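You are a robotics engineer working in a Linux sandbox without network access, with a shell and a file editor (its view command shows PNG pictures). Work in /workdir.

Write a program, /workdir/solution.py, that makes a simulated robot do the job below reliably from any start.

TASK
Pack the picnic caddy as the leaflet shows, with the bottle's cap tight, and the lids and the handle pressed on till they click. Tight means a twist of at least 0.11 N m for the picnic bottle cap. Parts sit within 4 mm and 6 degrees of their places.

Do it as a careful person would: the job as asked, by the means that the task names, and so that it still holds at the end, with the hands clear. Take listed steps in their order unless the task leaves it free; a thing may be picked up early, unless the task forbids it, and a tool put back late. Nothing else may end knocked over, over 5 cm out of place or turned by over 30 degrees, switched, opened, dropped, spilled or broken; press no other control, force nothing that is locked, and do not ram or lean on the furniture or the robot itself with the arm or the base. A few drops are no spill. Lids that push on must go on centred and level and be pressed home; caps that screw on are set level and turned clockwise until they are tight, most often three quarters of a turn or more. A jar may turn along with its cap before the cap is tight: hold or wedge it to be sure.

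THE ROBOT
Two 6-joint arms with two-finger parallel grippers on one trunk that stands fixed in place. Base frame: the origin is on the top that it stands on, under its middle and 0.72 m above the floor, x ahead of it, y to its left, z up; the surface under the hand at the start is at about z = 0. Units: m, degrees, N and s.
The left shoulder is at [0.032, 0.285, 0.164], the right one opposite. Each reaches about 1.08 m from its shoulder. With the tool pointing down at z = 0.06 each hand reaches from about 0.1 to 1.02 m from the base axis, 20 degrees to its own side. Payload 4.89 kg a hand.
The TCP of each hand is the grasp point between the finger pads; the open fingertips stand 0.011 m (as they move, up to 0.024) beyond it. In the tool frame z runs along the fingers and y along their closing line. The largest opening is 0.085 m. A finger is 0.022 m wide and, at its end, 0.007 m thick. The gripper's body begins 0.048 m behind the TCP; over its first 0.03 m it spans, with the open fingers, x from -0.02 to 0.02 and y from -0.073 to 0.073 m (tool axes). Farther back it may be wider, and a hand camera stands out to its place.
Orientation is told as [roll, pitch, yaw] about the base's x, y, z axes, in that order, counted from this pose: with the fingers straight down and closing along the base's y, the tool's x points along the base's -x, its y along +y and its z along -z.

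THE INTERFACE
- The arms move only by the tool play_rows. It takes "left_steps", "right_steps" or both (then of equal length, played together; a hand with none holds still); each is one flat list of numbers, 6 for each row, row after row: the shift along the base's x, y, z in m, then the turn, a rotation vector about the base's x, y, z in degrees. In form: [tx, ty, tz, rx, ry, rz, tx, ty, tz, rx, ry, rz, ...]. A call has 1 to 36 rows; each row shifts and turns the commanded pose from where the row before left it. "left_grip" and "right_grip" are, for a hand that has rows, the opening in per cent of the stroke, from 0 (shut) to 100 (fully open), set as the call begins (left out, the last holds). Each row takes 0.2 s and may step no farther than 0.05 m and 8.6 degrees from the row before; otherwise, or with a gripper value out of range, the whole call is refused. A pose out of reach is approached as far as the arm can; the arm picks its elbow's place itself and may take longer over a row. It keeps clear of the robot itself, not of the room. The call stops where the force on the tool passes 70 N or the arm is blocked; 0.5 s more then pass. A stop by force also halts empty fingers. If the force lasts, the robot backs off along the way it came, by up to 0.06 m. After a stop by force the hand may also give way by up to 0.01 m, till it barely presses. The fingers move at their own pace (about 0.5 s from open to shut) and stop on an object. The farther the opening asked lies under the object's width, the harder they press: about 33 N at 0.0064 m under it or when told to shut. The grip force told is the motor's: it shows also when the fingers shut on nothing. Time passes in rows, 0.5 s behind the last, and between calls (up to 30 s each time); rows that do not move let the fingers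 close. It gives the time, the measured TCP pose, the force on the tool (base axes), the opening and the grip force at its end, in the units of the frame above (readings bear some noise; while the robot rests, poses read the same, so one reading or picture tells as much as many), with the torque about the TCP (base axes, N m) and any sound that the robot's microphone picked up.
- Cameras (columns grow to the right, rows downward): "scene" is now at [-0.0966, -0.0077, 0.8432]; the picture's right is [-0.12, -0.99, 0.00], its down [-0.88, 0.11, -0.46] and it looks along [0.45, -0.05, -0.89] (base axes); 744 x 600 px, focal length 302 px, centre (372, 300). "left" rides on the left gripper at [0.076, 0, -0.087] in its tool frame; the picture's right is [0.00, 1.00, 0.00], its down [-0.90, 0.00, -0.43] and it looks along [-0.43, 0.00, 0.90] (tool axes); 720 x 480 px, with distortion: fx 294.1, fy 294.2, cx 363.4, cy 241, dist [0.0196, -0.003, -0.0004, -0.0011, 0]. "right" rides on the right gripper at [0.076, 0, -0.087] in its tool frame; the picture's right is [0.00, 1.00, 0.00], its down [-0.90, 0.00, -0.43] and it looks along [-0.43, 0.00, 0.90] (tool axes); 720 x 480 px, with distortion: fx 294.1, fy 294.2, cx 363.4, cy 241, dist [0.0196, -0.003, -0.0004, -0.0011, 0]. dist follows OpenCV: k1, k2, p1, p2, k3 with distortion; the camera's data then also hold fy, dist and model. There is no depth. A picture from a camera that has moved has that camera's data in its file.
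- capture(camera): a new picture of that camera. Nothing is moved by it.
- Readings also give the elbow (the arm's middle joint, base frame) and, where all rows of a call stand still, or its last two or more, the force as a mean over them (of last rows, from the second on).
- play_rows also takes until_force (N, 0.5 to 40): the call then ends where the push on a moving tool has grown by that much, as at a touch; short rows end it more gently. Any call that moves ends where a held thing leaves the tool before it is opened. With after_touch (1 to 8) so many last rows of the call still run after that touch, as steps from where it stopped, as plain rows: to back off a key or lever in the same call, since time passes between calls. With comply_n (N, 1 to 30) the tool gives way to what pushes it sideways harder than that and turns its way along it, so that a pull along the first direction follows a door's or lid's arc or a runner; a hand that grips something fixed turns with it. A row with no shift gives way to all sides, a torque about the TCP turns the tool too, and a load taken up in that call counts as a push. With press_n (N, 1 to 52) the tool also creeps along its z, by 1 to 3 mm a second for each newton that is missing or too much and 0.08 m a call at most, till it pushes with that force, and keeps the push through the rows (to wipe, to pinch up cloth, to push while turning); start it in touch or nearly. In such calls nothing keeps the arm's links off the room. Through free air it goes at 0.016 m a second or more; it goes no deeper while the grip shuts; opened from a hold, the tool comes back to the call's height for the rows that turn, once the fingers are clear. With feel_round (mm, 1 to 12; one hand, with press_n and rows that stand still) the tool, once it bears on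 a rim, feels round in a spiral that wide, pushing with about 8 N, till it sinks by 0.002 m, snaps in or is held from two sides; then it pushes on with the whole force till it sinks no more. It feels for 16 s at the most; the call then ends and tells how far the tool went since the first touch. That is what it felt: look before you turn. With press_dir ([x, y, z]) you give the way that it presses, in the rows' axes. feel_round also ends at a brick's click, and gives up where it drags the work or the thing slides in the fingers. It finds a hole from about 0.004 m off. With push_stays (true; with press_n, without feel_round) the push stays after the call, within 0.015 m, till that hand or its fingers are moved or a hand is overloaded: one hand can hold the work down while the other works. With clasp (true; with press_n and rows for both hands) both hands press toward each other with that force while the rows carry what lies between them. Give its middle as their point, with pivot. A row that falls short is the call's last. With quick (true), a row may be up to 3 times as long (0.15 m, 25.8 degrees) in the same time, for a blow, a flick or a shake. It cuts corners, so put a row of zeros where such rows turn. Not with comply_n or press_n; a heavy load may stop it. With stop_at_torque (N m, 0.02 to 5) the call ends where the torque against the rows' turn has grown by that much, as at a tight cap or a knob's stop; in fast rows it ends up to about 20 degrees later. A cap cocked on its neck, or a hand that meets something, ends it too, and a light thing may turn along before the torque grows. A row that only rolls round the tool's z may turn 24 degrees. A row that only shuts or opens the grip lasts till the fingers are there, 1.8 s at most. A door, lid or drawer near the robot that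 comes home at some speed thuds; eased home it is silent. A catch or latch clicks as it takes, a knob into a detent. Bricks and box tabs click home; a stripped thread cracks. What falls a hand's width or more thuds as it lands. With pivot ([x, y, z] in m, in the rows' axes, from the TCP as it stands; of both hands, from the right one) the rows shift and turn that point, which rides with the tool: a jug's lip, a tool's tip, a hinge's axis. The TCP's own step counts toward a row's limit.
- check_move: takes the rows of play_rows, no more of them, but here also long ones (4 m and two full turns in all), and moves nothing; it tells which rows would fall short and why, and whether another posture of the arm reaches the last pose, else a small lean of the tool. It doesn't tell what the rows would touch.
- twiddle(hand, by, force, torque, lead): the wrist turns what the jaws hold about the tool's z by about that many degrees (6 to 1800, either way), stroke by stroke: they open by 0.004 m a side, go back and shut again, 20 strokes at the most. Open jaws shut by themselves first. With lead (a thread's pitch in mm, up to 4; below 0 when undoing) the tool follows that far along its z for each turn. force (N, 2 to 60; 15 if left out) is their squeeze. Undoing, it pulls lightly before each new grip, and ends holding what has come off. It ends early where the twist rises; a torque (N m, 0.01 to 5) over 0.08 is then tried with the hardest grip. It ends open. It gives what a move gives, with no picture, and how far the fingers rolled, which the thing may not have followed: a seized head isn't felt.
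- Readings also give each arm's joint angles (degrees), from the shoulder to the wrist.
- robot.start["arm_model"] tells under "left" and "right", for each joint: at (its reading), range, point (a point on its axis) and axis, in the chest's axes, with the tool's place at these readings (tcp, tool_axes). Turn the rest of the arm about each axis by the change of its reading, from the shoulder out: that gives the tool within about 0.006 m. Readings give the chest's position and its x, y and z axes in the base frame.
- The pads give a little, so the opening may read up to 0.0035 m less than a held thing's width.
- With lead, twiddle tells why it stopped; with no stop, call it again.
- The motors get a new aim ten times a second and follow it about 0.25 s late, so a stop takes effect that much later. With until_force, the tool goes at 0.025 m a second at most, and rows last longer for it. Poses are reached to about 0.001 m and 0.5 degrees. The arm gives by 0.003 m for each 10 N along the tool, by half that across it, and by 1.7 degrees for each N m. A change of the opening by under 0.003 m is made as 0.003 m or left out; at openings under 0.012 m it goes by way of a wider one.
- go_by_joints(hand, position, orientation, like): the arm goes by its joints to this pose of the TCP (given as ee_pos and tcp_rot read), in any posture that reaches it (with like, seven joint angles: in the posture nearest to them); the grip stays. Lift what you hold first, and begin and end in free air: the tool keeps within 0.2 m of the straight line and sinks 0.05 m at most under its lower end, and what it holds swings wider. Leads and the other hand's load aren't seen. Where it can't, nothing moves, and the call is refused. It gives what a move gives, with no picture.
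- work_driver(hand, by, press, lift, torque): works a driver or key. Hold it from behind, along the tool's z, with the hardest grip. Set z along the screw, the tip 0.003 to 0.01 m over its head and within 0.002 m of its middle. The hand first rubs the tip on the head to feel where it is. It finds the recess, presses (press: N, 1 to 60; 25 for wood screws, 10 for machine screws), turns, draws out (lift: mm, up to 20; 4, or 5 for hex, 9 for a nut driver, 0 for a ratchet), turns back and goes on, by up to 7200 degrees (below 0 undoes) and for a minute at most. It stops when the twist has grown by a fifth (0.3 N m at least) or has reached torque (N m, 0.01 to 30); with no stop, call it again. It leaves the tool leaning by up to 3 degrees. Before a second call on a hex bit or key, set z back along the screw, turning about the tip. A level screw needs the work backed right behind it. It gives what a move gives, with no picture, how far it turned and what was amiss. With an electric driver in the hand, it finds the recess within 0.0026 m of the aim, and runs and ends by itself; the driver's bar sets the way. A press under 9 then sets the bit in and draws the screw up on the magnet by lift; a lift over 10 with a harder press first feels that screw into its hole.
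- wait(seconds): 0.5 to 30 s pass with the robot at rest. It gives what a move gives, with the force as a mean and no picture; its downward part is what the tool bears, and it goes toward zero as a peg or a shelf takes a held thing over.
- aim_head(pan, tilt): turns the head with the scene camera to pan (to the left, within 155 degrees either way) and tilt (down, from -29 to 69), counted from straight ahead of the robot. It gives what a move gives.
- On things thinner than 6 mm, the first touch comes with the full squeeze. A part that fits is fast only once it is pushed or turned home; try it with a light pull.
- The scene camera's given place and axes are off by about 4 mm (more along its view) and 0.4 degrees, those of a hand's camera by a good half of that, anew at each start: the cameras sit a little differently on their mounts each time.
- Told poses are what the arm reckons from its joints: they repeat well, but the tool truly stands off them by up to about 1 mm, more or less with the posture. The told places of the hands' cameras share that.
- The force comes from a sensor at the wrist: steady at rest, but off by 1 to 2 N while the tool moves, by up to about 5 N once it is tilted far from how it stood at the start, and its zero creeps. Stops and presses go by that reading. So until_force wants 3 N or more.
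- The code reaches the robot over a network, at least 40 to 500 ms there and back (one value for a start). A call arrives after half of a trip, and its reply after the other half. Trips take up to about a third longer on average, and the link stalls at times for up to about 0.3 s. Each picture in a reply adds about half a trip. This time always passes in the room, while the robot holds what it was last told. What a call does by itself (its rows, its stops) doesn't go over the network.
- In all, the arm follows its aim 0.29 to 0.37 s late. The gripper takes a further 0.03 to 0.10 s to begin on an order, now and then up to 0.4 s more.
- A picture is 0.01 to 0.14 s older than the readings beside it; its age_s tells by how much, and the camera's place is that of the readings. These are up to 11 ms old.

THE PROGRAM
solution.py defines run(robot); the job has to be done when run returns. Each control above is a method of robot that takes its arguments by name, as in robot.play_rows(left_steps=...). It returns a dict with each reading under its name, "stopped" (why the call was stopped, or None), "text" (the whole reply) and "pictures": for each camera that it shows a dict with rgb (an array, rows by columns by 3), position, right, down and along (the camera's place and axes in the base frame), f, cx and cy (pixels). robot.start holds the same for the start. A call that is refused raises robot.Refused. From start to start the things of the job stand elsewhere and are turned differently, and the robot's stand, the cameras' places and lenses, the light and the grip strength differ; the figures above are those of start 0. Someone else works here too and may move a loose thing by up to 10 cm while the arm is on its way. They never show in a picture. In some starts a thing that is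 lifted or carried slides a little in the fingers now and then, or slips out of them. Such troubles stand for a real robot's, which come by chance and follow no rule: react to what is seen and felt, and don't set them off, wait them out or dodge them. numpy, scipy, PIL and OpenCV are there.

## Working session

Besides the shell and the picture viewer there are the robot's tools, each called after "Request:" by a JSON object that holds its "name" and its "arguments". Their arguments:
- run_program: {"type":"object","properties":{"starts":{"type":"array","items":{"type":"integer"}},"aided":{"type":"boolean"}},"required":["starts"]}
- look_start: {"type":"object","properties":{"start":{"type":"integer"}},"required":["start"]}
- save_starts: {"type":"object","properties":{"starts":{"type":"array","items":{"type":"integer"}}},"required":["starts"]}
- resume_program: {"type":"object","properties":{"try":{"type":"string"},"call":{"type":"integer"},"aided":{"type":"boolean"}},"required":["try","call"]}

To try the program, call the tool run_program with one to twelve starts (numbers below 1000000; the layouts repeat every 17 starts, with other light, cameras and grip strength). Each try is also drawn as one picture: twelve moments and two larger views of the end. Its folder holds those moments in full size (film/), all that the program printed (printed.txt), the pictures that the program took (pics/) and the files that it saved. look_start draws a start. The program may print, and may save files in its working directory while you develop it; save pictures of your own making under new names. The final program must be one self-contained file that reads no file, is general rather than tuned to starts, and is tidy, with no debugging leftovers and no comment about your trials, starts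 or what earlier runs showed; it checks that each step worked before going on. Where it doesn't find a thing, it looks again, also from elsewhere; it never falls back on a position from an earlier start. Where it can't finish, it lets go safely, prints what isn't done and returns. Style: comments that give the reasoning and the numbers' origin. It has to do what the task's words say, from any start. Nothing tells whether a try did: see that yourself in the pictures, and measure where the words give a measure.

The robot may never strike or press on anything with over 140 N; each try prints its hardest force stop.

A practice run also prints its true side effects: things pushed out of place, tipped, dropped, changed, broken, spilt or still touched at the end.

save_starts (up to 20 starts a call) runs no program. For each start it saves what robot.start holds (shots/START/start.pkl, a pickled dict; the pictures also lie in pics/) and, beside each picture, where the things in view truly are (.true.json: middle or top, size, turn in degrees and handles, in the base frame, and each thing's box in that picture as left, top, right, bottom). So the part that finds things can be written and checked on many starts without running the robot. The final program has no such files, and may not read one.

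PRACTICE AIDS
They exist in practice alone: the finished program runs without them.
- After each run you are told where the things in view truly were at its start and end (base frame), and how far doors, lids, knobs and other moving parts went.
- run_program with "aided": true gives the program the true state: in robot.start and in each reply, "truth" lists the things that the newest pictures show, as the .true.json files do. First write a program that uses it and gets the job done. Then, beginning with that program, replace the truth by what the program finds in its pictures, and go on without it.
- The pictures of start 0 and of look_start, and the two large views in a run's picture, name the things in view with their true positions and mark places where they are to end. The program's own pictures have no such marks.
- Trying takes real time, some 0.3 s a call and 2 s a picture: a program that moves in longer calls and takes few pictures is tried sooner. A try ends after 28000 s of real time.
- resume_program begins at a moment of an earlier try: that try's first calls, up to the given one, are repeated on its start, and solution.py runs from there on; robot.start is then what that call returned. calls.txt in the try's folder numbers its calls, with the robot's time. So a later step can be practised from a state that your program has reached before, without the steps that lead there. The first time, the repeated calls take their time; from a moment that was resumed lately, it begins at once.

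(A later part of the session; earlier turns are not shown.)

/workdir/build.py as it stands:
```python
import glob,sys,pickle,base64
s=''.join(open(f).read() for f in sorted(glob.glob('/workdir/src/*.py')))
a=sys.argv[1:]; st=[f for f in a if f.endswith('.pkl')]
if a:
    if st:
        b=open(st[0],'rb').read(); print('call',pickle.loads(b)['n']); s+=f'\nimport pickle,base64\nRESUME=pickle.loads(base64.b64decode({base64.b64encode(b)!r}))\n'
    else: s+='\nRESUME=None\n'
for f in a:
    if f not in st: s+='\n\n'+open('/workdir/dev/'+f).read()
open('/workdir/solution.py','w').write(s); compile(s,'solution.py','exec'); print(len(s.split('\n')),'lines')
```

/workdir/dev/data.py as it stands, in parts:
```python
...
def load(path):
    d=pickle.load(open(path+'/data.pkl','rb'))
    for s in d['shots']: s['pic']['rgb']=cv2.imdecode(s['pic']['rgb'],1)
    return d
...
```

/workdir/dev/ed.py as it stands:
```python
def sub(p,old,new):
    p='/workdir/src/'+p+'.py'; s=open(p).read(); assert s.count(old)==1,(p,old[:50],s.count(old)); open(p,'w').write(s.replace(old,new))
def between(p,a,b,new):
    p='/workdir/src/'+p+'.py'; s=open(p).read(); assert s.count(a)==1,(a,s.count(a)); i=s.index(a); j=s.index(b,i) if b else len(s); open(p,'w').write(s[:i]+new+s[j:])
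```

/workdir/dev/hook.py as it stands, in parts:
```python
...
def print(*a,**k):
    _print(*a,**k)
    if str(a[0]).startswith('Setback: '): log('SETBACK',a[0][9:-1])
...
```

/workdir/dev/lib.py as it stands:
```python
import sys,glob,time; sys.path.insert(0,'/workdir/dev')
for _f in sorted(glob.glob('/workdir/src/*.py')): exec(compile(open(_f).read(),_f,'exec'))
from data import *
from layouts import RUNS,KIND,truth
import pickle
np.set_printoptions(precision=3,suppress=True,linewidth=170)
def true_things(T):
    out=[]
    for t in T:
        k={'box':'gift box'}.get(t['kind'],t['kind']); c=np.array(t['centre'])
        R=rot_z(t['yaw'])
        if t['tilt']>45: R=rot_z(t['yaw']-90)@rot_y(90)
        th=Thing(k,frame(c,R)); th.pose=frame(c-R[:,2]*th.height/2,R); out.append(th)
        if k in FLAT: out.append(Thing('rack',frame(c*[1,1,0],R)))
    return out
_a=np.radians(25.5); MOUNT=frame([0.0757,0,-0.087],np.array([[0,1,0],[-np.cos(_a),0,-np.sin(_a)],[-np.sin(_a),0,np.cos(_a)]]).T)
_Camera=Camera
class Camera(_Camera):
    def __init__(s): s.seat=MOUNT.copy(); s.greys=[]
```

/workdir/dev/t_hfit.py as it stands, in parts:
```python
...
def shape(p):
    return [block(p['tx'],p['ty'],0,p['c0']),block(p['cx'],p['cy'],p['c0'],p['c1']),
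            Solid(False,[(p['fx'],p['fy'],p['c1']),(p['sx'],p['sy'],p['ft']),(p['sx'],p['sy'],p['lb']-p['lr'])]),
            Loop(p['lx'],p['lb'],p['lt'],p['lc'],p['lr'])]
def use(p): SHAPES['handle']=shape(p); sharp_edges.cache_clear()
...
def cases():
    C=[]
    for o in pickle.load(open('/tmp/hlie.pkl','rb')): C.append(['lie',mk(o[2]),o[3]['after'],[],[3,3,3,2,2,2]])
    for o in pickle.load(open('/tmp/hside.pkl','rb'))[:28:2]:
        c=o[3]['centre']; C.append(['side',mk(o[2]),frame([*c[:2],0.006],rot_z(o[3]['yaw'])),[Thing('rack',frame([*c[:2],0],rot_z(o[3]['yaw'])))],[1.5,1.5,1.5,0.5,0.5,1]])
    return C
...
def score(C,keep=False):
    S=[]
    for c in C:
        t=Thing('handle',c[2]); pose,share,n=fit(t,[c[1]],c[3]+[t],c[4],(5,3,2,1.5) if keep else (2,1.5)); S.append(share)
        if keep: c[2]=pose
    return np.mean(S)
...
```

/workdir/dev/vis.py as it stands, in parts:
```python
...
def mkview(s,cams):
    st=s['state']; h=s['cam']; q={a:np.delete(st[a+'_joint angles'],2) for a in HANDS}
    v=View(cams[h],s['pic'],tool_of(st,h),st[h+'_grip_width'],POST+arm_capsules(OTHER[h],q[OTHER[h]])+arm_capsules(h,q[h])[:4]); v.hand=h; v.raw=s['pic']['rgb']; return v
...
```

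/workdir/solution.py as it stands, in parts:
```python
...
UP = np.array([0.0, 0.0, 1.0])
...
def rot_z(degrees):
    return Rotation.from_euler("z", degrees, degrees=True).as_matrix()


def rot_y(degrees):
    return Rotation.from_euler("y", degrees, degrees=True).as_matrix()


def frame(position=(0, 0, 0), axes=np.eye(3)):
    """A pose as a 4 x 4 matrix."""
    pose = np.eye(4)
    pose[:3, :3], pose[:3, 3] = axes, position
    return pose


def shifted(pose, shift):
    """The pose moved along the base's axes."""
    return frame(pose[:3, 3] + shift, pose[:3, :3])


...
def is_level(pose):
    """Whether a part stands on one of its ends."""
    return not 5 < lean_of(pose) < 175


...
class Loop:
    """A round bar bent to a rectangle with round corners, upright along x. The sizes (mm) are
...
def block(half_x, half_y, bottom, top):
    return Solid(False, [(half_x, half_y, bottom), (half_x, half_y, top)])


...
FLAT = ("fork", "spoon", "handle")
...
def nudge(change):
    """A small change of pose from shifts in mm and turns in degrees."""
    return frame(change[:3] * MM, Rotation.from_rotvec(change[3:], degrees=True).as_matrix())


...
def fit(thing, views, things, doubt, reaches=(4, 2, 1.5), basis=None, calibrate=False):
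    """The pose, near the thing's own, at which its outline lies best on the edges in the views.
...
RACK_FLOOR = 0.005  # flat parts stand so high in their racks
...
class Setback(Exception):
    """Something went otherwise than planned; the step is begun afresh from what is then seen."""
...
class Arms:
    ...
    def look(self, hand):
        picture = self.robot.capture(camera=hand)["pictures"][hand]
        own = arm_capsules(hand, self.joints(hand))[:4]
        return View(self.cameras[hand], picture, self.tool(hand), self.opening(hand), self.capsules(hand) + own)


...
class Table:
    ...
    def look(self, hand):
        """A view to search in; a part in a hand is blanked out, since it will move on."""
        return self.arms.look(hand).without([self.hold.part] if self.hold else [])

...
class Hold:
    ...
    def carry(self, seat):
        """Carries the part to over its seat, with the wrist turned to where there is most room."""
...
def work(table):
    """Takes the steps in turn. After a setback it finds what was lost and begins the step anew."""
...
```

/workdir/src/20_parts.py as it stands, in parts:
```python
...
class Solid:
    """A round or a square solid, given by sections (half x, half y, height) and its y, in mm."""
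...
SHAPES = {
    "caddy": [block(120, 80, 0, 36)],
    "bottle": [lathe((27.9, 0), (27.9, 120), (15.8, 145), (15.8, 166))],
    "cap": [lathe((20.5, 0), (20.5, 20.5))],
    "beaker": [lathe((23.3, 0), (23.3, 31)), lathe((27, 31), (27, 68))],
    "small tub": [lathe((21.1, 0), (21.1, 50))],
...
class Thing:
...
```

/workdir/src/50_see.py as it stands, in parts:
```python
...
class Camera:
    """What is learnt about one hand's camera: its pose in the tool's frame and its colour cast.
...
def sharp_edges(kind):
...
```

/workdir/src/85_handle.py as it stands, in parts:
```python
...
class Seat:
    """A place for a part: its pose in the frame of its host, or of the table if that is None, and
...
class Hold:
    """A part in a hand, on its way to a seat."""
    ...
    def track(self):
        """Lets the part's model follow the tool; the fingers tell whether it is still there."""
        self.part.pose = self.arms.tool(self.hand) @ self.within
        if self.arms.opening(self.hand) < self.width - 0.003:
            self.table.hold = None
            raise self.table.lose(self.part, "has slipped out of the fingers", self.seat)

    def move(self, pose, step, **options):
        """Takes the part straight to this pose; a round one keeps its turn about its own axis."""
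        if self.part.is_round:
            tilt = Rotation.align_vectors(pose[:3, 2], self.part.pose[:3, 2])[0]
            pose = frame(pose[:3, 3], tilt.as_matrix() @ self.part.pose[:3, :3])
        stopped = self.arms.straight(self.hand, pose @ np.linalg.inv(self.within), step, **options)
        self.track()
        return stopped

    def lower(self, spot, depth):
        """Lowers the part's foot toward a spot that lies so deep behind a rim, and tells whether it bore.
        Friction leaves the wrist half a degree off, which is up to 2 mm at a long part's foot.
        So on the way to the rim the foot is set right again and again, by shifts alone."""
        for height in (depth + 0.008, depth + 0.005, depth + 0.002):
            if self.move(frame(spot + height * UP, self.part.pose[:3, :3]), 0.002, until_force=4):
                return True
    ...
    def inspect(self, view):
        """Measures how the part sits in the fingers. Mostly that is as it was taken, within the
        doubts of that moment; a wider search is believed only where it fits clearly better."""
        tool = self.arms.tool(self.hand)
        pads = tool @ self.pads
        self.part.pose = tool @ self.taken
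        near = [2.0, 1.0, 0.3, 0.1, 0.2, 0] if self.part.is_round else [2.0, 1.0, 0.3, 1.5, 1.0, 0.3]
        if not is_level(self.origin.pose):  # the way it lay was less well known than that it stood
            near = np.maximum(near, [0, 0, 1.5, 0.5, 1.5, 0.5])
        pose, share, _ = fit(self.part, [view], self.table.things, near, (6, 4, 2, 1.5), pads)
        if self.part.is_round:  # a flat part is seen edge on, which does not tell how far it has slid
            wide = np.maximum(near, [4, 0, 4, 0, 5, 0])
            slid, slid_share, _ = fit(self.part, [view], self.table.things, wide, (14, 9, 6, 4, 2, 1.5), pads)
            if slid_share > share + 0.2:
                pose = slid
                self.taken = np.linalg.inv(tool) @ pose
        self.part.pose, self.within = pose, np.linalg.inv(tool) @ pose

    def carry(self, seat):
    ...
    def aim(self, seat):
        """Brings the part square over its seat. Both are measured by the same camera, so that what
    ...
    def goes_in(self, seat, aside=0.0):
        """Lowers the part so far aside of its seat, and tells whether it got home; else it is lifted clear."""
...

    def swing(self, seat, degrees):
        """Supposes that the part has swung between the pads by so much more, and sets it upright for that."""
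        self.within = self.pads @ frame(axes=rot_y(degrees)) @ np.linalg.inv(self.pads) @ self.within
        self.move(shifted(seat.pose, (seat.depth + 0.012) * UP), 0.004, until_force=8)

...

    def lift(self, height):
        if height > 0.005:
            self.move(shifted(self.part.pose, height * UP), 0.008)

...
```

View /tmp/a.png

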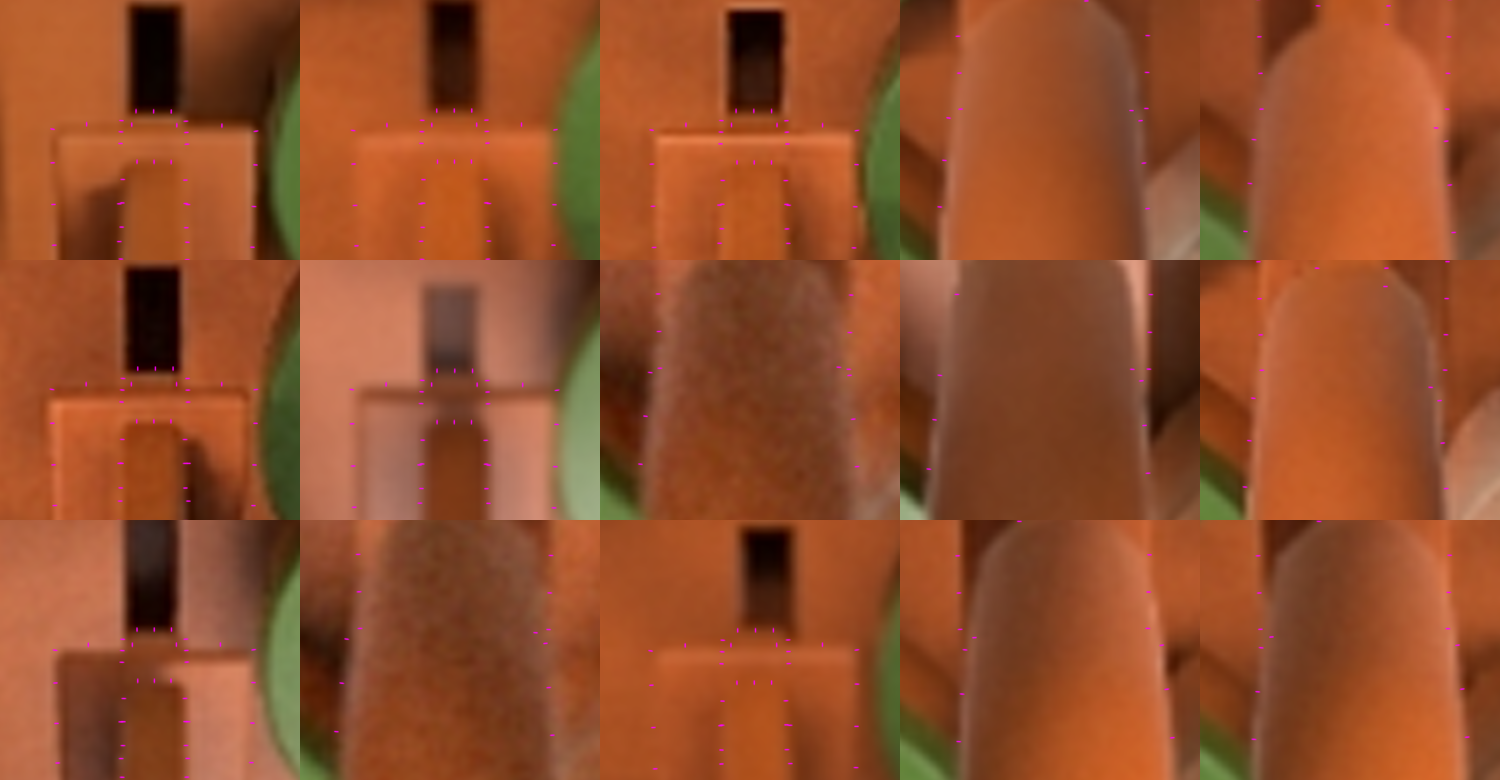

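```bash
cd /workdir/dev && export OMP_NUM_THREADS=1 && sed -n 1,75p ../src/60_find.py && grep -n "RACK_FLOOR\|\"handle\"" ../src/*.py | cut -c1-170 && cat > t_hfit3.py <<'EOF'
from t_hfit import *
NEW=dict(tx=15,ty=4,c0=28,c1=31,cx=21,cy=12,fx=17.5,fy=3.5,ft=50,sx=14,sy=3.5,lx=43.5,lb=157,lt=196.5,lc=12,lr=5.5)
C=cases(); use(NEW); score(C,True)
for ft,sx in ((50,14),(47,13.5),(45,13.5),(45,13)):
  row=[]
  for top in (13,14,15,16,17):
    p=NEW; SHAPES['handle']=shape(p); SHAPES['handle'][2]=Solid(False,[(17.5,3.5,31),(sx,3.5,ft),(top,3.5,152)]); sharp_edges.cache_clear()
    D=[list(c) for c in C]; score(D,True); row.append((round(float(score([c for c in D if c[0]=='lie'])),2),round(float(score([c for c in D if c[0]=='side'])),2)))
  print(ft,sx,row)
print([round(float(c[2][2,3]*1000),1) for c in C if c[0]=='side'])
EOF
python t_hfit3.py; for f in ../runs/03[0-7]*/log.txt; do sed -n '/== pack the handle/,$p' $f | grep -o 'w=\(2[6-9]\|3[0-2]\)[0-9.]*/[1-9][0-9]' | head -1; done | tr '\n' ' '; grep -n "right_grip': 0" -A3 ../runs/048_start227/log.txt | cut -c1-190 | head
```

```text
# ======================================================================================
# Finding things on the table
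# ======================================================================================
TABLE = np.array([[-0.1, -0.9], [0.85, 0.9]])  # corners of what the arms can reach and see
RACK_FLOOR = 0.005  # flat parts stand so high in their racks


# A thing stands as it was laid out, has fallen over on the table, or lies on or against other things.
STANDING, FALLEN, ASKEW = range(3)


def resting_poses(kind, manner):
    """The poses in which a thing may rest in this manner, with its middle over the origin."""
    thing = Thing(kind, np.eye(4))

    def on_table(tilt, roll):
        axes = rot_y(tilt) @ rot_z(roll)
        return frame(-(thing.skin @ axes[2]).min() * UP - thing.height / 2 * axes[:, 2] * [1, 1, 0], axes)

    faces = [90, -90] if kind == "spoon" else [-90]  # the others look the same with their back up
    if manner == STANDING:
        return [frame(RACK_FLOOR * UP * (kind in FLAT))]
    if manner == FALLEN:  # at the slope that brings its weight lowest; a beaker may also stand on its rim
        lying = [min((on_table(tilt, face) for tilt in np.arange(80, 100, 0.5)),
                     key=lambda pose: apply(pose, 0.42 * thing.height * UP)[2]) for face in faces]
        return [on_table(180, 0)] * (kind == "beaker") + lying
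    tilts = np.arange(0, 91 if kind in ENDS_ALIKE else 121, 15)  # a short fall does not stand a thing on its head
    return [shifted(on_table(tilt, face), rise * UP) for tilt in tilts for face in faces
            for rise in np.arange(0, 0.08, 0.009)]  # up to the top of a packed tub


def placed(rests, spots):
    """The poses at the spots (x, y, yaw, index of the resting pose)."""
    poses = np.tile(np.eye(4), (len(spots), 1, 1))
    poses[:, :3, :3] = Rotation.from_euler("z", spots[:, 2:3], degrees=True).as_matrix()
    poses[:, :2, 3] = spots[:, :2]
    return poses @ np.array(rests)[spots[:, 3].astype(int)]


def in_rack(part):
    return part.kind in FLAT and lean_of(part.pose) < 10 and part.pose[2, 3] < 2 * RACK_FLOOR


def rack_of(part):
    return Thing("rack", frame(part.pose[:3, 3] * [1, 1, 0], rot_z(yaw_of(part.pose))))


def settle(thing, views, things, reaches, askew=False):
    """Fits a thing that can only slide about, or has some play in its rack, or may lie anyhow."""
    if askew:
        pose, share, count = fit(thing, views, things, [6, 6, 6, 8, 8, 8], reaches, frame(thing.middle))
        if is_level(pose):  # then it stands on something flat, and is quite level
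            pose[:3, :3] = Rotation.align_vectors(np.sign(pose[2, 2]) * UP, pose[:3, 2])[0].as_matrix() @ pose[:3, :3]
        return pose, share, count
    if in_rack(thing):
        # A single view is that of the hand about to take it, edge on: it tells nothing sideways.
        sideways = 6.0 if len(views) > 1 else 0.0
        return fit(thing, views, things + [rack_of(thing)], [sideways, 4, 0, 1.5, sideways / 8, 3], reaches)
    turn = 0.0 if thing.is_round and is_level(thing.pose) else 6.0
    return fit(thing, views, things, [6, 6, 0, 0, 0, turn], reaches, frame(thing.middle))


def room_at(points, things, far=0.1):
    """How far each point is from the nearest of the things and of the robot's footings."""
    return np.min([thing.distance(points, far) for thing in things]
                  + [capsule_distance(points, *footing) for footing in FOOTINGS], axis=0)


def likely_middles(kind, middles, views, things):
    """Which of the points are free and have this kind's colour in most of the views that show them."""
    votes, seen = np.zeros(len(middles)), np.zeros(len(middles))
    for view in views:
        pixels, depths = view.project(middles)
../src/20_parts.py:86:    "handle": [block(14, 3.5, 0, 152), block(21, 12, 26, 30), Loop(44, 158, 195, 12, 5.5)],
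../src/20_parts.py:97:FLAT = ("fork", "spoon", "handle")
../src/20_parts.py:99:PARTS = ["bottle", "cap", "beaker", "beaker", "spoon", "fork", *TUBS, *LIDS, "handle"]  # in the leaflet's order
../src/20_parts.py:105:SLOTS = {"fork": (-22, 50, 6.5, 3.03), "spoon": (22, 50, 6.5, 3.03), "handle": (0, 0, 15.5, 4.35)}
../src/40_plan.py:59:    "handle": top_grips(11.5, 184, (0, 10, 20, 30), BY_FACES) + edge_grips(32, 112, (40, 50, 60), 5),
../src/40_plan.py:67:    if part.kind == "handle":  # to the fingers its stem is a wedge, 40 mm wide at the collar and 28 at the loop
../src/50_see.py:31:COLOUR_OF = {"caddy": "orange", "handle": "orange", "spoon": "yellow", "cap": "cream", "beaker": "cream",
../src/60_find.py:7:RACK_FLOOR = 0.005  # flat parts stand so high in their racks
../src/60_find.py:24:        return [frame(RACK_FLOOR * UP * (kind in FLAT))]
../src/60_find.py:43:    return part.kind in FLAT and lean_of(part.pose) < 10 and part.pose[2, 3] < 2 * RACK_FLOOR
../src/60_find.py:143:RIVALS = [("caddy",), ("gift box",), ("leaflet",), ("bottle",), ("handle",), ("spoon",), ("fork",),
../src/80_table.py:6:TALL = ["caddy", "gift box", "leaflet", "bottle", "handle", "spoon", "fork"]
../src/80_table.py:122:                    thing.pose = shifted(rack.pose, RACK_FLOOR * UP)
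../src/85_handle.py:307:                   for turn in (0, 180) if part.kind != "handle"]
../src/90_job.py:6:CLICKING = LIDS + ("handle",)
50 14 [(0.68, 0.66), (0.75, 0.67), (0.66, 0.56), (0.6, 0.48), (0.58, 0.44)]
47 13.5 [(0.63, 0.61), (0.72, 0.67), (0.66, 0.59), (0.61, 0.51), (0.59, 0.47)]
45 13.5 [(0.63, 0.6), (0.72, 0.67), (0.67, 0.58), (0.61, 0.51), (0.58, 0.46)]
45 13 [(0.59, 0.54), (0.68, 0.62), (0.67, 0.57), (0.62, 0.51), (0.59, 0.47)]
[6.6, 6.4, 4.8, 4.8, 5.2, 4.9, 4.6, 5.2, 4.3, 4.7, 4.2, 4.6, 4.2, 5.0]
w=31.9/33 w=30.4/36 w=32.0/33 w=31.9/31 w=32.0/34 w=31.7/20 w=32.0/34 124:#455 t=810 play_ r n=2 {'right_grip': 0.0} p=[468.  -48.9 300.4] F=[ 0.4  1.1 -0.7] T=[-0.15  0.05  0.  ] w=10.9/22   
125:#456 t=811 play_ r n=2 {'right_grip': 0.0} p=[468.  -48.9 300.4] F=[ 0.4  1.3 -0.7] T=[-0.18  0.05  0.01] w=10.9/23   
126-#457 capture right shot8
127-#458 t=814 play_ r n=9 {'until_force': 8} p=[465.9 -41.2 258.6] F=[-0.1  0.2 -1.1] T=[-0.04 -0.02  0.01] w=10.9/23   
128-#459 t=816 play_ r n=6 {'until_force': 4} p=[463.5 -35.1 253.8] F=[ 0.6  0.7 -0.9] T=[-0.11  0.05  0.02] w=10.9/23   
```

```bash
cd /workdir && export OMP_NUM_THREADS=1 && rm -rf src_bak12 && cp -r src src_bak12 && cat dev/ed.py && sed -n 112,126p src/80_table.py && sed -n 60,80p src/40_plan.py && cat > /tmp/e.py <<'EOF'
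import sys; sys.path.insert(0,'/workdir/dev')
from ed import *
sub('20_parts','''    "handle": [block(14, 3.5, 0, 152), block(21, 12, 26, 30), Loop(44, 158, 195, 12, 5.5)],
''','''    "handle": [block(15, 4, 0, 28), block(21, 12, 28, 31),  # tongue and collar, then stem and loop
               Solid(False, [(17.5, 3.5, 31), (14, 3.5, 50), (14, 3.5, 152)]), Loop(43.5, 157, 196.5, 12, 5.5)],
''')
sub('60_find','''RACK_FLOOR = 0.005  # flat parts stand so high in their racks''','''RACK_FLOORS = {"fork": 0.005, "spoon": 0.005, "handle": 0.006}  # flat parts stand so high in their racks''')
sub('60_find','''[frame(RACK_FLOOR * UP * (kind in FLAT))]''','''[frame(RACK_FLOORS.get(kind, 0) * UP)]''')
sub('60_find','''part.pose[2, 3] < 2 * RACK_FLOOR''','''part.pose[2, 3] < 2 * RACK_FLOORS[part.kind]''')
sub('80_table','''shifted(rack.pose, RACK_FLOOR * UP)''','''shifted(rack.pose, RACK_FLOORS[thing.kind] * UP)''')
sub('85_handle','''        if self.part.is_round:  # a flat part is seen edge on, which does not tell how far it has slid
            wide = np.maximum(near, [4, 0, 4, 0, 5, 0])
            slid, slid_share, _ = fit(self.part, [view], self.table.things, wide, (14, 9, 6, 4, 2, 1.5), pads)
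            if slid_share > share + 0.2:
                pose = slid
                self.taken = np.linalg.inv(tool) @ pose
        self.part.pose, self.within = pose, np.linalg.inv(tool) @ pose
''','''        if self.part.is_round:
            wide = np.maximum(near, [4, 0, 4, 0, 5, 0])
            others = [fit(self.part, [view], self.table.things, wide, (14, 9, 6, 4, 2, 1.5), pads)]
        else:  # seen edge on, it does not show how far it has slid, but how it has rolled between the pads
            others = []
            for roll in (-4.5, -3, -1.5, 1.5, 3, 4.5):  # steps of 5 pixels at the handle's foot
                self.part.pose = pads @ nudge(np.array([0, 0, 0, roll, 0, 0])) @ np.linalg.inv(self.pads) @ self.taken
                others.append(fit(self.part, [view], self.table.things, near, (4, 2, 1.5), pads))
        other, other_share, _ = max(others, key=lambda found: found[1])
        if other_share > share + 0.2:
            pose, self.taken = other, np.linalg.inv(tool) @ other
        self.part.pose, self.within = pose, np.linalg.inv(tool) @ pose
''')
s=open('/workdir/src/85_handle.py').read()
a=s.index('    def swing(self'); b=s.index('    def lift(self')
s=s[:a]+'''    def swing(self, degrees):
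        """Supposes that the part has swung between the pads by so much more."""
        self.within = self.pads @ frame(axes=rot_y(degrees)) @ np.linalg.inv(self.pads) @ self.within
        self.track()

    def insert(self, seat):
        """Puts the part into its seat: twice by sight, then by trying a spiral of spots round
        that, about as far apart as the part has play. Sliding about would only drag the work."""
        pitch = 0.0008 if self.part.is_round else 0.00055
        # The golden angle spreads the spots evenly.
        guesses = [(rot_z(137.5 * i) @ [pitch * np.sqrt(i), 0, 0], 0) for i in (0, *range(15))]
        if not self.part.is_round:
            # The camera hardly sees a flat part swing between the pads. So swings of up to 6 degrees
            # are tried, either way by turns; half a degree is a fork's 1 mm of play.
            guesses += [(0.0, way * degrees) for degrees in np.arange(0.5, 6.1, 0.5) for way in (-1, 1)]
        for i, (aside, degrees) in enumerate(guesses):
            if i == 0 or i % 5 == 1:  # each miss may roll the part a little, by 0.2 mm at the handle's foot
                self.aim(seat)
            if degrees:
                self.swing(degrees)
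                self.move(shifted(seat.pose, (seat.depth + 0.012) * UP), 0.004, until_force=8)
            if self.goes_in(seat, aside):
                return
            self.swing(-degrees)
        raise Setback(f"the {self.part.kind} does not go into its place")

'''+s[b:]
open('/workdir/src/85_handle.py','w').write(s)
EOF
python /tmp/e.py && python build.py && awk 'length>120' solution.py; cat dev/swing.py
```

```text
def sub(p,old,new):
    p='/workdir/src/'+p+'.py'; s=open(p).read(); assert s.count(old)==1,(p,old[:50],s.count(old)); open(p,'w').write(s.replace(old,new))
def between(p,a,b,new):
    p='/workdir/src/'+p+'.py'; s=open(p).read(); assert s.count(a)==1,(a,s.count(a)); i=s.index(a); j=s.index(b,i) if b else len(s); open(p,'w').write(s[:i]+new+s[j:])
        wanted = self.missing({"gift box": 1, **collections.Counter(kinds)})
        for thing in search(wanted, views, self.things, manners, region, eager):
            self.loose.append(thing)
            for wall in (fixture for fixture in self.fixtures if fixture.kind == "wall"):  # it is behind all things
                wall.pose[0, 3] -= min(wall.distance(apply(thing.pose, thing.skin)).min(), 0)
            if thing.kind == "caddy":
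                self.move_caddy(thing.pose)
            elif in_rack(thing):
                rack = next((rack for rack in self.fixtures if abs(rack.pose - thing.pose)[:2, 3].max() < 0.012), None)
                if rack:  # it has fallen back into a slot that was measured from many more sides
                    thing.pose = shifted(rack.pose, RACK_FLOOR * UP)
                else:
                    self.fixtures.append(rack_of(thing))
            elif thing.kind in ENDS_ALIKE and not is_level(thing.pose):
                self.unsure.add(thing.kind)
}


def any_grips(part):
    """Many more grips, for a part that has fallen and lies close to other things or on its head:
    all along it, from either end, with little room beside the pads, and across its two ends."""
    leans, length = (45, 68, 90, 112, 135), part.height / MM
    if part.kind == "handle":  # to the fingers its stem is a wedge, 40 mm wide at the collar and 28 at the loop
        return [grip for width, height in ((38, 52), (35, 82), (32, 112), (30, 135))
                for grip in edge_grips(width, height, leans, 5)]
    if not part.is_round:
        return [grip for height in (10, 33, 56) for grip in edge_grips(12, height, leans, 0.8)]
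    width = 2 * part.shape[-1].half_x.max() / MM
    stations = {"bottle": [(56, 15), (56, 45), (56, 75), (56, 104), (32, 160)], "beaker": [(47, 8), (54, 38), (54, 60)]}
    stations = stations.get(part.kind, [(width, height) for height in (-3.5, length / 2, length + 3.5)])
    grips = [Grip(width, height, 8, lean, ALL_ROUND, room=10) for width, height in stations
             for lean, _, _ in both_ways(leans) if 0 < height < length or (height > 0) == (abs(lean) < 90)]
    if length < 75:
        grips += [Grip(length, length / 2, 8, lean, ALL_ROUND, room=10, twist=90) for lean in (90, -90)]
    return grips

2100 lines
# dev only: the program believes flat parts sit otherwise in the fingers than they do
_init=Hold.__init__; _lift0=Hold.lift; _sw=Hold.swing; _rng=np.random.default_rng()
def lift(self,height):
    _lift0(self,height)
    if self.part.kind in FLAT and not hasattr(self,'fooled'):
        self.fooled=a=_rng.choice([-1,1])*_rng.uniform(2,5); log('   FOOLED',a)
        self.taken=self.within=self.pads@frame(axes=rot_y(a))@np.linalg.inv(self.pads)@self.within; self.track()
def swing(self,seat,d): log('   swing',d); _sw(self,seat,d)
Hold.lift=lift; Hold.swing=swing
```

```bash
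cd /workdir/dev && export OMP_NUM_THREADS=1 && cat > t_roll.py <<'EOF'
from vis import *
import types,os
if not os.path.exists('/tmp/flatheld.pkl'):
    out=[]
    for f in sorted(glob.glob('/workdir/runs/0[2-4]*/data.pkl')):
        if '/040_' in f: continue
        try: D=pickle.load(open(f,'rb'))
        except Exception: continue
        done=set()
        for s in D['shots']:
            if s['tag'] not in FLAT or 'fits' not in s or s['tag'] in done: continue
            hf=[x for x in s['fits'] if x['kind']==s['tag'] and len(x['doubt'])==6 and list(x['doubt'])[0]==2.0 and list(x['doubt'])[3]==1.5]
            if hf: done.add(s['tag']); out.append((f.split('/')[-2],s,hf[0]))
    pickle.dump(out,open('/tmp/flatheld.pkl','wb'))
out=pickle.load(open('/tmp/flatheld.pkl','rb'))
def inspect(s,v,x,roll):
    h=Hold.__new__(Hold); tool=v.tool; h.hand=s['cam']; h.arms=types.SimpleNamespace(tool=lambda _:tool)
    h.pads=np.linalg.inv(tool)@x['basis']; h.part=Thing(x['kind'],x['before'])
    h.taken=h.pads@nudge(np.array([0,0,0,roll,0,0]))@np.linalg.inv(x['basis'])@x['before']; t0=h.taken
    h.origin=Seat(None,np.eye(4) if x['doubt'][2]<1 else frame(axes=rot_y(90)))
    h.table=types.SimpleNamespace(things=[Thing(k,p) for k,p in s['things'] if k!=x['kind']]+[h.part])
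    h.inspect(v); return h.within[:3,3]*1000,h.taken is not t0
for kind in FLAT:
    R=[];sw=0
    for run,s,x in out:
        if x['kind']!=kind: continue
        if s['pic']['rgb'].ndim<3: s['pic']['rgb']=cv2.imdecode(s['pic']['rgb'],1)
        c=Camera(); c.seat=s['seat']; v=mkview(s,{s['cam']:c})
        ref,switched=inspect(s,v,x,0); sw+=switched
        if switched: print('  switched',run,kind,(ref-(np.linalg.inv(v.tool)@x['after'])[:3,3]*1000).round(1),x['share'])
        if kind=='handle': R.append([np.linalg.norm((inspect(s,v,x,r)[0]-ref)[:2]) for r in (-5.5,-4,-3,-2.3,-1.8,-1.3,-0.8,0.8,1.3,1.8,2.3,3,4,5.5)]); print(run,np.round(R[-1],1))
        else: R.append(0)
    print(kind,len(R),'switched',sw)
EOF
time python t_roll.py
```

```text
fork 37 switched 0
spoon 39 switched 0
020_start0 [ 0.   0.   0.   0.   0.   0.   0.   0.   0.   9.8 10.  10.   9.5  0. ]
020_start13 [ 0.5  9.6  9.8 10.3  9.5  0.4  0.   0.   0.1 10.  10.8 10.8 10.9  0.3]
020_start7 [0.  0.  0.  0.  0.  0.  0.  0.  0.  9.8 9.8 9.9 9.9 0. ]
023_start38 [10.  10.1 10.1 10.1  0.1  0.   0.   0.   0.  10.  10.  10.  10.1  0. ]
023_start46 [ 0.2 10.8 10.7 10.3 10.2  0.1  0.   0.   0.  10.  10.1 10.1 10.1 10. ]
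024_start53 [ 0.4  9.6  9.5  9.4  9.9  0.2  0.2  0.4  0.3  9.7 10.   9.8  9.8  0.4]
024_start54 [0.  0.  9.5 0.  0.  0.  0.  0.  0.  9.4 9.4 9.4 9.5 0. ]
024_start64 [10.4  9.9  9.8  9.7  9.5  0.1  0.   0.   0.   9.8  9.8 10.  10.   0. ]
027_start69 [ 0.  10.4 10.3 10.1 10.   0.   0.   0.   0.   9.5  9.5  9.6  9.6  0. ]
027_start76 [ 0.  10.2 10.2 10.1  0.   0.   0.   0.   0.   0.   0.   0.   0.   0. ]
027_start77 [ 0.1  0.1  9.   0.1  8.8  0.1  0.   0.   0.1  9.9 10.  10.  10.   0.1]
027_start78 [0.  9.7 9.7 9.7 9.7 0.  0.  0.1 0.1 0.  0.  0.  9.9 0.1]
030_start15 [0.  9.2 9.2 9.1 9.1 0.  0.  0.  0.  0.  0.1 0.  0.1 0.1]
030_start3 [0.  9.9 9.8 9.8 9.8 0.  0.  0.  0.  9.2 9.  9.1 9.2 0. ]
031_start100 [0.  0.  0.  0.  0.  0.  0.  0.  0.  0.  9.5 9.5 9.6 0. ]
031_start101 [0. 0. 0. 0. 0. 0. 0. 0. 0. 0. 0. 0. 0. 0.]
031_start87 [ 2.  10.2  9.8  9.8  9.8  0.   0.   0.   0.   0.   9.7  0.   0.   0. ]
031_start90 [0.  0.  0.  0.  0.  0.  0.  0.  0.  9.6 9.6 9.6 9.7 0. ]
031_start96 [0.  9.6 9.8 9.8 9.6 0.  0.  0.  0.  9.5 9.5 9.5 9.5 0. ]
031_start99 [0.  0.  0.  0.  0.  0.  0.  0.  0.  9.7 9.8 9.8 9.8 0. ]
032_start4 [2.2 0.5 0.3 0.1 0.2 0.2 0.  0.1 0.1 0.5 1.9 2.9 3.1 4.9]
032_start8 [4.3 0.4 0.4 0.2 0.1 0.1 0.  0.  0.  0.1 0.1 0.1 0.2 4.9]
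035_start10 [0.  9.9 9.8 9.8 9.8 0.  0.  0.  0.  9.7 9.8 9.8 9.7 0.1]
035_start2 [0.  9.5 9.5 9.4 9.4 0.  0.  0.  0.  0.  9.8 0.1 0.  0. ]
035_start6 [0.8 0.8 0.1 0.1 0.1 0.  0.  0.  0.  0.1 0.1 0.2 0.2 0.1]
035_start7 [0.3 0.2 0.1 0.1 0.1 0.  0.  0.  0.1 0.1 0.1 0.2 3.7 1.5]
035_start9 [ 0.  10.   9.9 10.1  9.9  0.   0.   0.   0.   9.5  9.5  9.5  9.8  0. ]
036_start11 [ 0.   0.   0.   0.   0.   0.   0.   0.   9.7  9.7  0.   9.7 10.7  0. ]
036_start5 [0.4 0.4 0.2 0.2 0.1 0.1 0.  0.  0.1 0.1 0.1 0.1 0.  0. ]
037_start10 [ 0.  10.1 10.  10.   0.1  0.   0.   0.   9.8  9.7  9.7  9.8  9.9  9.8]
037_start7 [0.4 0.3 0.3 0.1 0.  0.  0.1 0.  0.  0.1 0.1 0.1 0.1 0.1]
039_start205 [9.5 9.5 9.4 9.4 9.4 0.  0.  0.  0.1 0.1 0.  0.  0.  0. ]
046_start227 [ 0.1 10.  10.   9.8  9.8  0.   0.   0.   0.   9.8  9.8  9.9  9.9  9.6]
048_start227 [0.2 9.8 9.9 9.9 9.8 0.1 0.1 0.  0.  9.5 9.6 9.7 9.6 9.7]
handle 34 switched 0
real	1m21.269s
user	1m19.122s
sys	0m1.957s
```

```bash
cd /workdir/dev && export OMP_NUM_THREADS=1 && cat > t_roll2.py <<'EOF'
from vis import *
out=pickle.load(open('/tmp/flatheld.pkl','rb'))
for kind in FLAT:
    G=[];N=[]
    for run,s,x in out:
        if x['kind']!=kind: continue
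        if s['pic']['rgb'].ndim<3: s['pic']['rgb']=cv2.imdecode(s['pic']['rgb'],1)
        c=Camera(); c.seat=s['seat']; v=mkview(s,{s['cam']:c}); B=x['basis']
        t=Thing(kind,x['before']); things=[Thing(k,p) for k,p in s['things'] if k!=kind]+[t]
        ref,rs,_=fit(t,[v],things,x['doubt'],(6,4,2,1.5),B); far=[-1]; near=[0]
        for roll in np.arange(-4.5,4.6,1.0):
            t.pose=B@nudge(np.array([0,0,0,roll,0,0]))@np.linalg.inv(B)@x['before']
            p,sh,_=fit(t,[v],things,x['doubt'],(4,2,1.5),B); d=np.linalg.norm((p-ref)[:2,3])*1000
            (far if d>1 else near).append(sh)
        G.append(rs-max(far)); N.append(max(near)-rs)
    print(kind,'right minus best wrong',np.sort(G).round(2),'\n   best alike minus right',np.sort(N)[-8:].round(2))
EOF
time python t_roll2.py
```

```text
fork right minus best wrong [-0.01 -0.    0.03  0.04  0.05  0.07  0.09  0.09  0.25  0.36  0.37  0.41  0.41  0.42  0.48  0.49  0.49  0.49  0.5   0.5   0.51  0.51  0.53  0.53  0.58  0.59  0.61  0.62
  0.63  0.65  0.65  0.7   0.71  0.72  0.75  0.76  0.77] 
   best alike minus right [0.02 0.02 0.03 0.03 0.03 0.04 0.05 0.1 ]
spoon right minus best wrong [-0.06 -0.02 -0.01 -0.01  0.    0.01  0.03  0.04  0.04  0.05  0.05  0.07  0.09  0.1   0.11  0.2   0.21  0.26  0.27  0.27  0.28  0.32  0.33  0.34  0.34  0.35  0.39  0.41
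  0.42  0.45  0.5   0.54  0.55  0.57  0.61  0.62  1.82  1.84  1.88] 
   best alike minus right [0.02 0.02 0.02 0.02 0.03 0.05 0.06 0.07]
handle right minus best wrong [0.02 0.03 0.06 0.07 0.08 0.09 0.11 0.12 0.12 0.12 0.12 0.13 0.13 0.14 0.14 0.15 0.15 0.15 0.15 0.16 0.16 0.16 0.16 0.17 0.17 0.17 0.18 0.18 0.19 0.21 0.24 0.28 0.31
 0.4 ] 
   best alike minus right [0.01 0.01 0.01 0.01 0.01 0.01 0.02 0.02]
real	0m17.750s
user	0m17.505s
sys	0m0.246s
```

```bash
cd /workdir && export OMP_NUM_THREADS=1 && cat > /tmp/e.py <<'EOF'
import sys; sys.path.insert(0,'/workdir/dev')
from ed import *
between('85_handle','    def inspect(self, view):','    def carry(self, seat):','''    def turned(self, within, roll=0.0, swing=0.0):
        """A pose in the tool's frame, rolled across the pads or swung between them by so many degrees."""
        return self.pads @ nudge(np.array([0, 0, 0, roll, swing, 0])) @ np.linalg.inv(self.pads) @ within

    def inspect(self, view):
        """Measures how the part sits in the fingers. Mostly that is as it was taken, within the
        doubts of that moment; a wider search is believed only where it fits clearly better."""
        tool = self.arms.tool(self.hand)

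        def fitted(start, doubt, reaches=(6, 4, 2, 1.5)):
            self.part.pose = tool @ start
            pose, share, _ = fit(self.part, [view], self.table.things, doubt, reaches, tool @ self.pads)
            return np.linalg.inv(tool) @ pose, share

        near = [2.0, 1.0, 0.3, 0.1, 0.2, 0] if self.part.is_round else [2.0, 1.0, 0.3, 1.5, 1.0, 0.3]
        if not is_level(self.origin.pose):  # the way it lay was less well known than that it stood
            near = np.maximum(near, [0, 0, 1.5, 0.5, 1.5, 0.5])
        self.within, share = fitted(self.taken, near)
        if self.part.is_round:  # a flat part is seen edge on, which does not tell how far it has slid
            slid, slid_share = fitted(self.taken, np.maximum(near, [4, 0, 4, 0, 5, 0]), (14, 9, 6, 4, 2, 1.5))
            if slid_share > share + 0.2:
                self.taken = self.within = slid
        elif self.part.kind == "handle" and not self.grip.by_edges:
            # It hangs by a round bar and rolls on that, so it is followed from look to look. A fit that is
            # 3 degrees off lays one side of the stem on the other, and its share is only about 0.15 less.
            rolled, rolled_share = max((fitted(self.turned(self.within, roll), near) for roll in (-3, 3)),
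                                       key=lambda found: found[1])
            self.taken = self.within = rolled if rolled_share > share + 0.05 else self.within
        self.part.pose = tool @ self.within

''')
between('85_handle','    def swing(self, degrees):','    def insert(self, seat):','''    def swing(self, degrees):
        """Supposes that the part has swung between the pads by so much more."""
        self.within = self.turned(self.within, swing=degrees)
        self.track()

''')
EOF
python /tmp/e.py && python build.py && awk 'length>120' solution.py; cd dev && sed -i "s/h.inspect(v); return h.within\[:3,3\]\*1000,h.taken is not t0/h.grip=types.SimpleNamespace(by_edges=s['state'][s['cam']+'_grip_width']>0.02 or (x['kind']!='handle' and s['state'][s['cam']+'_grip_width']>0.008)); h.inspect(v); global HH; HH=h; return h.within[:3,3]*1000,False/" t_roll.py && cat >> t_roll.py <<'EOF'
print('drift over 10 looks at the same picture: foot mm, turn deg')
D=[]
for run,s,x in out:
    if x['kind']!='handle' or s['state'][s['cam']+'_grip_width']>0.02: continue
    c=Camera(); c.seat=s['seat']; v=mkview(s,{s['cam']:c}); inspect(s,v,x,0); w0=HH.within
    for _ in range(10): HH.inspect(v)
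    D.append(np.r_[(HH.within-w0)[:3,3]*1000,Rotation.from_matrix(HH.within[:3,:3]@w0[:3,:3].T).as_rotvec(degrees=True)])
print(np.mean(D,0).round(2),np.abs(D).max(0).round(2))
EOF
time python t_roll.py | cut -c1-100
```

```text
2107 lines
fork 37 switched 0
spoon 39 switched 0
020_start0 [ 0.   0.1  0.1  0.1  0.1  0.   0.   0.   0.   0.1  0.1  0.1  0.1 10. ]
020_start13 [ 0.7  0.6  0.8  0.2  0.4  0.4  0.   0.   0.1  0.   0.2  1.8  1.8 10.8]
020_start7 [ 0.   0.1  0.   0.1  0.1  0.   0.   0.   0.   0.1  0.1  0.   0.1 10.2]
023_start38 [ 0.1  0.5  0.5  0.5  0.1  0.   0.   0.   0.   0.4  0.4  0.4  0.4 10. ]
023_start46 [10.8  0.   0.   0.1  0.1  0.1  0.   0.   0.   0.1  0.1  0.1 10.1  0.1]
024_start53 [0.3 0.6 0.1 0.6 2.6 0.2 0.2 0.4 0.3 0.4 0.1 0.4 0.5 9.8]
024_start54 [9.6 0.1 0.1 0.1 0.1 0.  0.  0.  0.  0.1 0.1 0.2 0.1 0.1]
024_start64 [ 0.1  0.1  0.1  0.1  0.1  0.1  0.   0.   0.   0.1  0.1  0.   0.  10. ]
027_start69 [10.2  0.1  0.1  0.1  0.   0.   0.   0.   0.   0.1  0.2  0.2  0.2  0. ]
027_start76 [0.1 0.1 0.1 0.1 0.  0.  0.  0.  0.  0.1 0.  0.  0.  9.3]
027_start77 [ 8.7  0.   0.   0.   0.   0.1  0.   0.   0.1  0.   0.   0.   0.  10.1]
027_start78 [ 9.7  0.1  0.   0.1  0.1  0.   0.   0.1  0.1  0.   0.   0.   0.1 10. ]
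030_start15 [ 9.2  0.1  0.1  0.1  0.1  0.   0.   0.   0.   0.1  0.   0.1  0.1 10.3]
030_start3 [0. 0. 0. 0. 0. 0. 0. 0. 0. 0. 0. 0. 0. 9.]
031_start100 [9.4 0.  0.  0.  0.  0.  0.  0.  0.  0.  0.  0.1 0.1 0. ]
031_start101 [ 9.5  0.   0.   0.   0.   0.   0.   0.   0.   0.   0.1  0.1  0.1 10.4]
031_start87 [0.1 1.4 0.  0.1 0.  0.  0.  0.  0.  0.  0.  0.  0.1 0.1]
031_start90 [9.4 0.1 0.  0.1 0.1 0.  0.  0.  0.  0.1 0.1 0.1 0.1 9.9]
031_start96 [9.8 0.  0.1 0.1 0.1 0.  0.  0.  0.  0.  0.  0.  0.  0. ]
031_start99 [9.6 0.  0.  0.  0.  0.  0.  0.  0.  0.  0.  0.  0.  0. ]
032_start4 [2.2 0.5 0.3 0.1 0.2 0.2 0.  0.1 0.1 0.5 1.9 2.9 3.1 4.9]
032_start8 [4.3 0.4 0.4 0.2 0.1 0.1 0.  0.  0.  0.1 0.1 0.1 0.2 4.9]
035_start10 [9.9 0.  0.  0.  0.  0.  0.  0.  0.  0.  0.  0.  0.  0. ]
035_start2 [9.4 0.  0.  0.  0.  0.  0.  0.  0.  0.  0.  0.  0.  9.8]
035_start6 [4.5 3.3 0.1 0.1 0.1 0.  0.  0.  0.  0.1 0.1 0.2 0.2 4.7]
035_start7 [0.3 0.2 0.1 0.1 0.1 0.  0.  0.  0.1 0.1 0.1 0.2 3.7 4.5]
035_start9 [10.1  0.2  0.2  0.4  0.2  0.   0.   0.   0.   0.1  0.1  0.1  0.2  0.1]
036_start11 [0.  0.  0.  0.  0.  0.  0.  0.  0.  0.  0.  0.  0.1 9.7]
036_start5 [4.5 0.4 0.2 0.2 0.1 0.1 0.  0.  0.1 0.1 0.1 0.1 4.  5. ]
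037_start10 [10.   0.   0.1  0.   0.1  0.   0.   0.   0.1  0.1  0.   0.   0.1  9.8]
037_start7 [0.4 0.3 0.3 0.1 0.  0.  0.1 0.  0.  0.1 0.1 0.1 3.8 3.9]
039_start205 [9.4 0.1 0.1 0.1 0.1 0.2 0.  0.  0.1 0.1 0.1 0.1 0.1 9.6]
046_start227 [10.   0.1  0.1  0.   0.   0.   0.   0.   0.   0.1  0.1  0.1  0.1  0.1]
048_start227 [9.8 0.  0.  0.  0.  0.1 0.1 0.  0.  0.1 0.1 0.1 0.1 0.1]
handle 34 switched 0
drift over 10 looks at the same picture: foot mm, turn deg
[-0.05 -0.    0.04 -0.   -0.06  0.01] [0.31 0.07 0.49 0.07 0.87 0.33]
real	1m3.565s
user	1m3.332s
sys	0m0.204s
```

```bash
cd /workdir && export OMP_NUM_THREADS=1 && sed -i 's/def swing(self,seat,d): log(.   swing.,d); _sw(self,seat,d)/def swing(self,d): log("   swing",d); _sw(self,d)/; s/_rng.uniform(2,5)/_rng.uniform(4,5.5)/' dev/swing.py && cat dev/drop2.py && python build.py hook.py swing.py runs/046_start227/state2.pkl
```

```text
# dev only: lets parts fall as early as the chance slips do; a step that cannot be done is skipped
DROPS=None
_carry=Hold.carry; _follow=Arms.follow; _lift=Hold.lift; _fetch=fetch
def rng():
    global DROPS,RNG
    if DROPS is None:
        RNG=np.random.default_rng(); ks=['spoon','fork']+[str(k) for k in RNG.choice(PARTS,6,replace=False)]
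        DROPS={k:(0 if RNG.random()<0.45 else RNG.uniform(0.05,0.6)) for k in ks}; log('DROPS',DROPS)
    return RNG
def let_fall(self,poses):
    a=self.arms; h=self.hand; log('DROP',self.part.kind); a.through(h,poses,self.grip.width+0.005); a.set_opening(h,max(self.grip.width-0.008,0)); SPY.wait(seconds=2.0)
    SPY.capture(camera=h); log('    true',[(t['kind'],t['centre'],t['yaw'],t['tilt']) for t in SPY.truth if t['kind']==self.part.kind])
def lift(self,height):
    rng()
    if DROPS.get(self.part.kind)!=0: return _lift(self,height)
    del DROPS[self.part.kind]; _lift(self,RNG.uniform(0.03,0.055)); let_fall(self,[shifted(self.arms.tool(self.hand),z*UP) for z in (0.008,0.016)]); self.track()
def carry(self,seat):
    if self.part.kind not in DROPS: return _carry(self,seat)
    f=DROPS.pop(self.part.kind)
    def follow(a,sweep,path):
        Arms.follow=_follow; k=max(int(len(path)*f),2); _follow(a,sweep,path[:k]); let_fall(self,arm_chain(self.hand,path[k:k+4])[0])
    Arms.follow=follow
    try: _carry(self,seat)
    finally: Arms.follow=_follow
def fetch(table,kind,seat):
    try: _fetch(table,kind,seat)
    except Setback as e:
        if 'no way to take' in str(e): dump_state(table,'_'+kind.replace(' ','')); [(PARTS.remove(k),NEEDED.remove(k)) for k in {kind,kind.replace('tub','lid')}]; log('SETBACK SKIPPED',kind)
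        raise
Hold.carry=carry; Hold.lift=lift
call 355
2214 lines
```

Request:
{"name": "resume_program", "arguments": {"try": "046_start227", "call": 355, "aided": true}}

```text
start 227: the program ran to its end; ended at 812 s after 97 calls; force stops 0; side effects: none; picture: runs/049_start227/film.png
truly, at the start (base frame, m): picnic caddy middle [0.466, -0.039, 0.018], turned 89.0 degrees; small picnic tub middle [0.2, 0.204, 0.025], turned 16.0 degrees; medium picnic tub middle [0.294, 0.364, 0.03], turned 9.0 degrees; large picnic tub middle [0.346, 0.268, 0.035], turned 20.0 degrees; picnic bottle middle [0.234, 0.022, 0.083], turned -75.0 degrees; picnic beaker middle [0.156, -0.097, 0.034], turned -7.0 degrees; picnic beaker middle [0.493, 0.204, 0.034], turned 86.0 degrees; picnic fork middle [0.282, -0.356, 0.074], turned -90.0 degrees; picnic spoon middle [0.278, -0.304, 0.073], turned -90.0 degrees; small tub lid middle [0.516, 0.321, 0.007], turned -157.0 degrees; medium tub lid middle [0.292, 0.135, 0.007], turned -150.0 degrees; large tub lid middle [0.403, 0.139, 0.007], turned -118.0 degrees; picnic bottle cap middle [0.339, 0.049, 0.011], turned 172.0 degrees; caddy handle middle [0.42, -0.35, 0.108], turned -90.0 degrees; leaflet middle [0.666, 0.318, 0.133], turned -92.0 degrees
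truly, at the end (base frame, m): picnic caddy middle [0.466, -0.039, 0.018], turned 89.0 degrees; small picnic tub middle [0.509, -0.119, 0.031], turned -135.0 degrees; medium picnic tub middle [0.51, -0.038, 0.036], turned -12.0 degrees; large picnic tub middle [0.51, 0.041, 0.041], turned -55.0 degrees; picnic bottle middle [0.426, -0.117, 0.089], turned -119.0 degrees; picnic beaker middle [0.426, 0.041, 0.04], turned -33.0 degrees; picnic beaker middle [0.426, 0.041, 0.077], turned 46.0 degrees; picnic fork middle [0.416, -0.06, 0.075], turned 89.0 degrees; picnic spoon middle [0.418, -0.017, 0.074], turned 89.0 degrees; small tub lid middle [0.509, -0.119, 0.053], turned 65.0 degrees; medium tub lid middle [0.51, -0.038, 0.063], turned 150.0 degrees; large tub lid middle [0.51, 0.041, 0.073], turned -169.0 degrees; picnic bottle cap middle [0.426, -0.117, 0.165], turned 154.0 degrees; caddy handle middle [0.466, -0.039, 0.11], turned 89.0 degrees
The caddy is packed.
calls 452 shots 10 sim 812s real 134s
```

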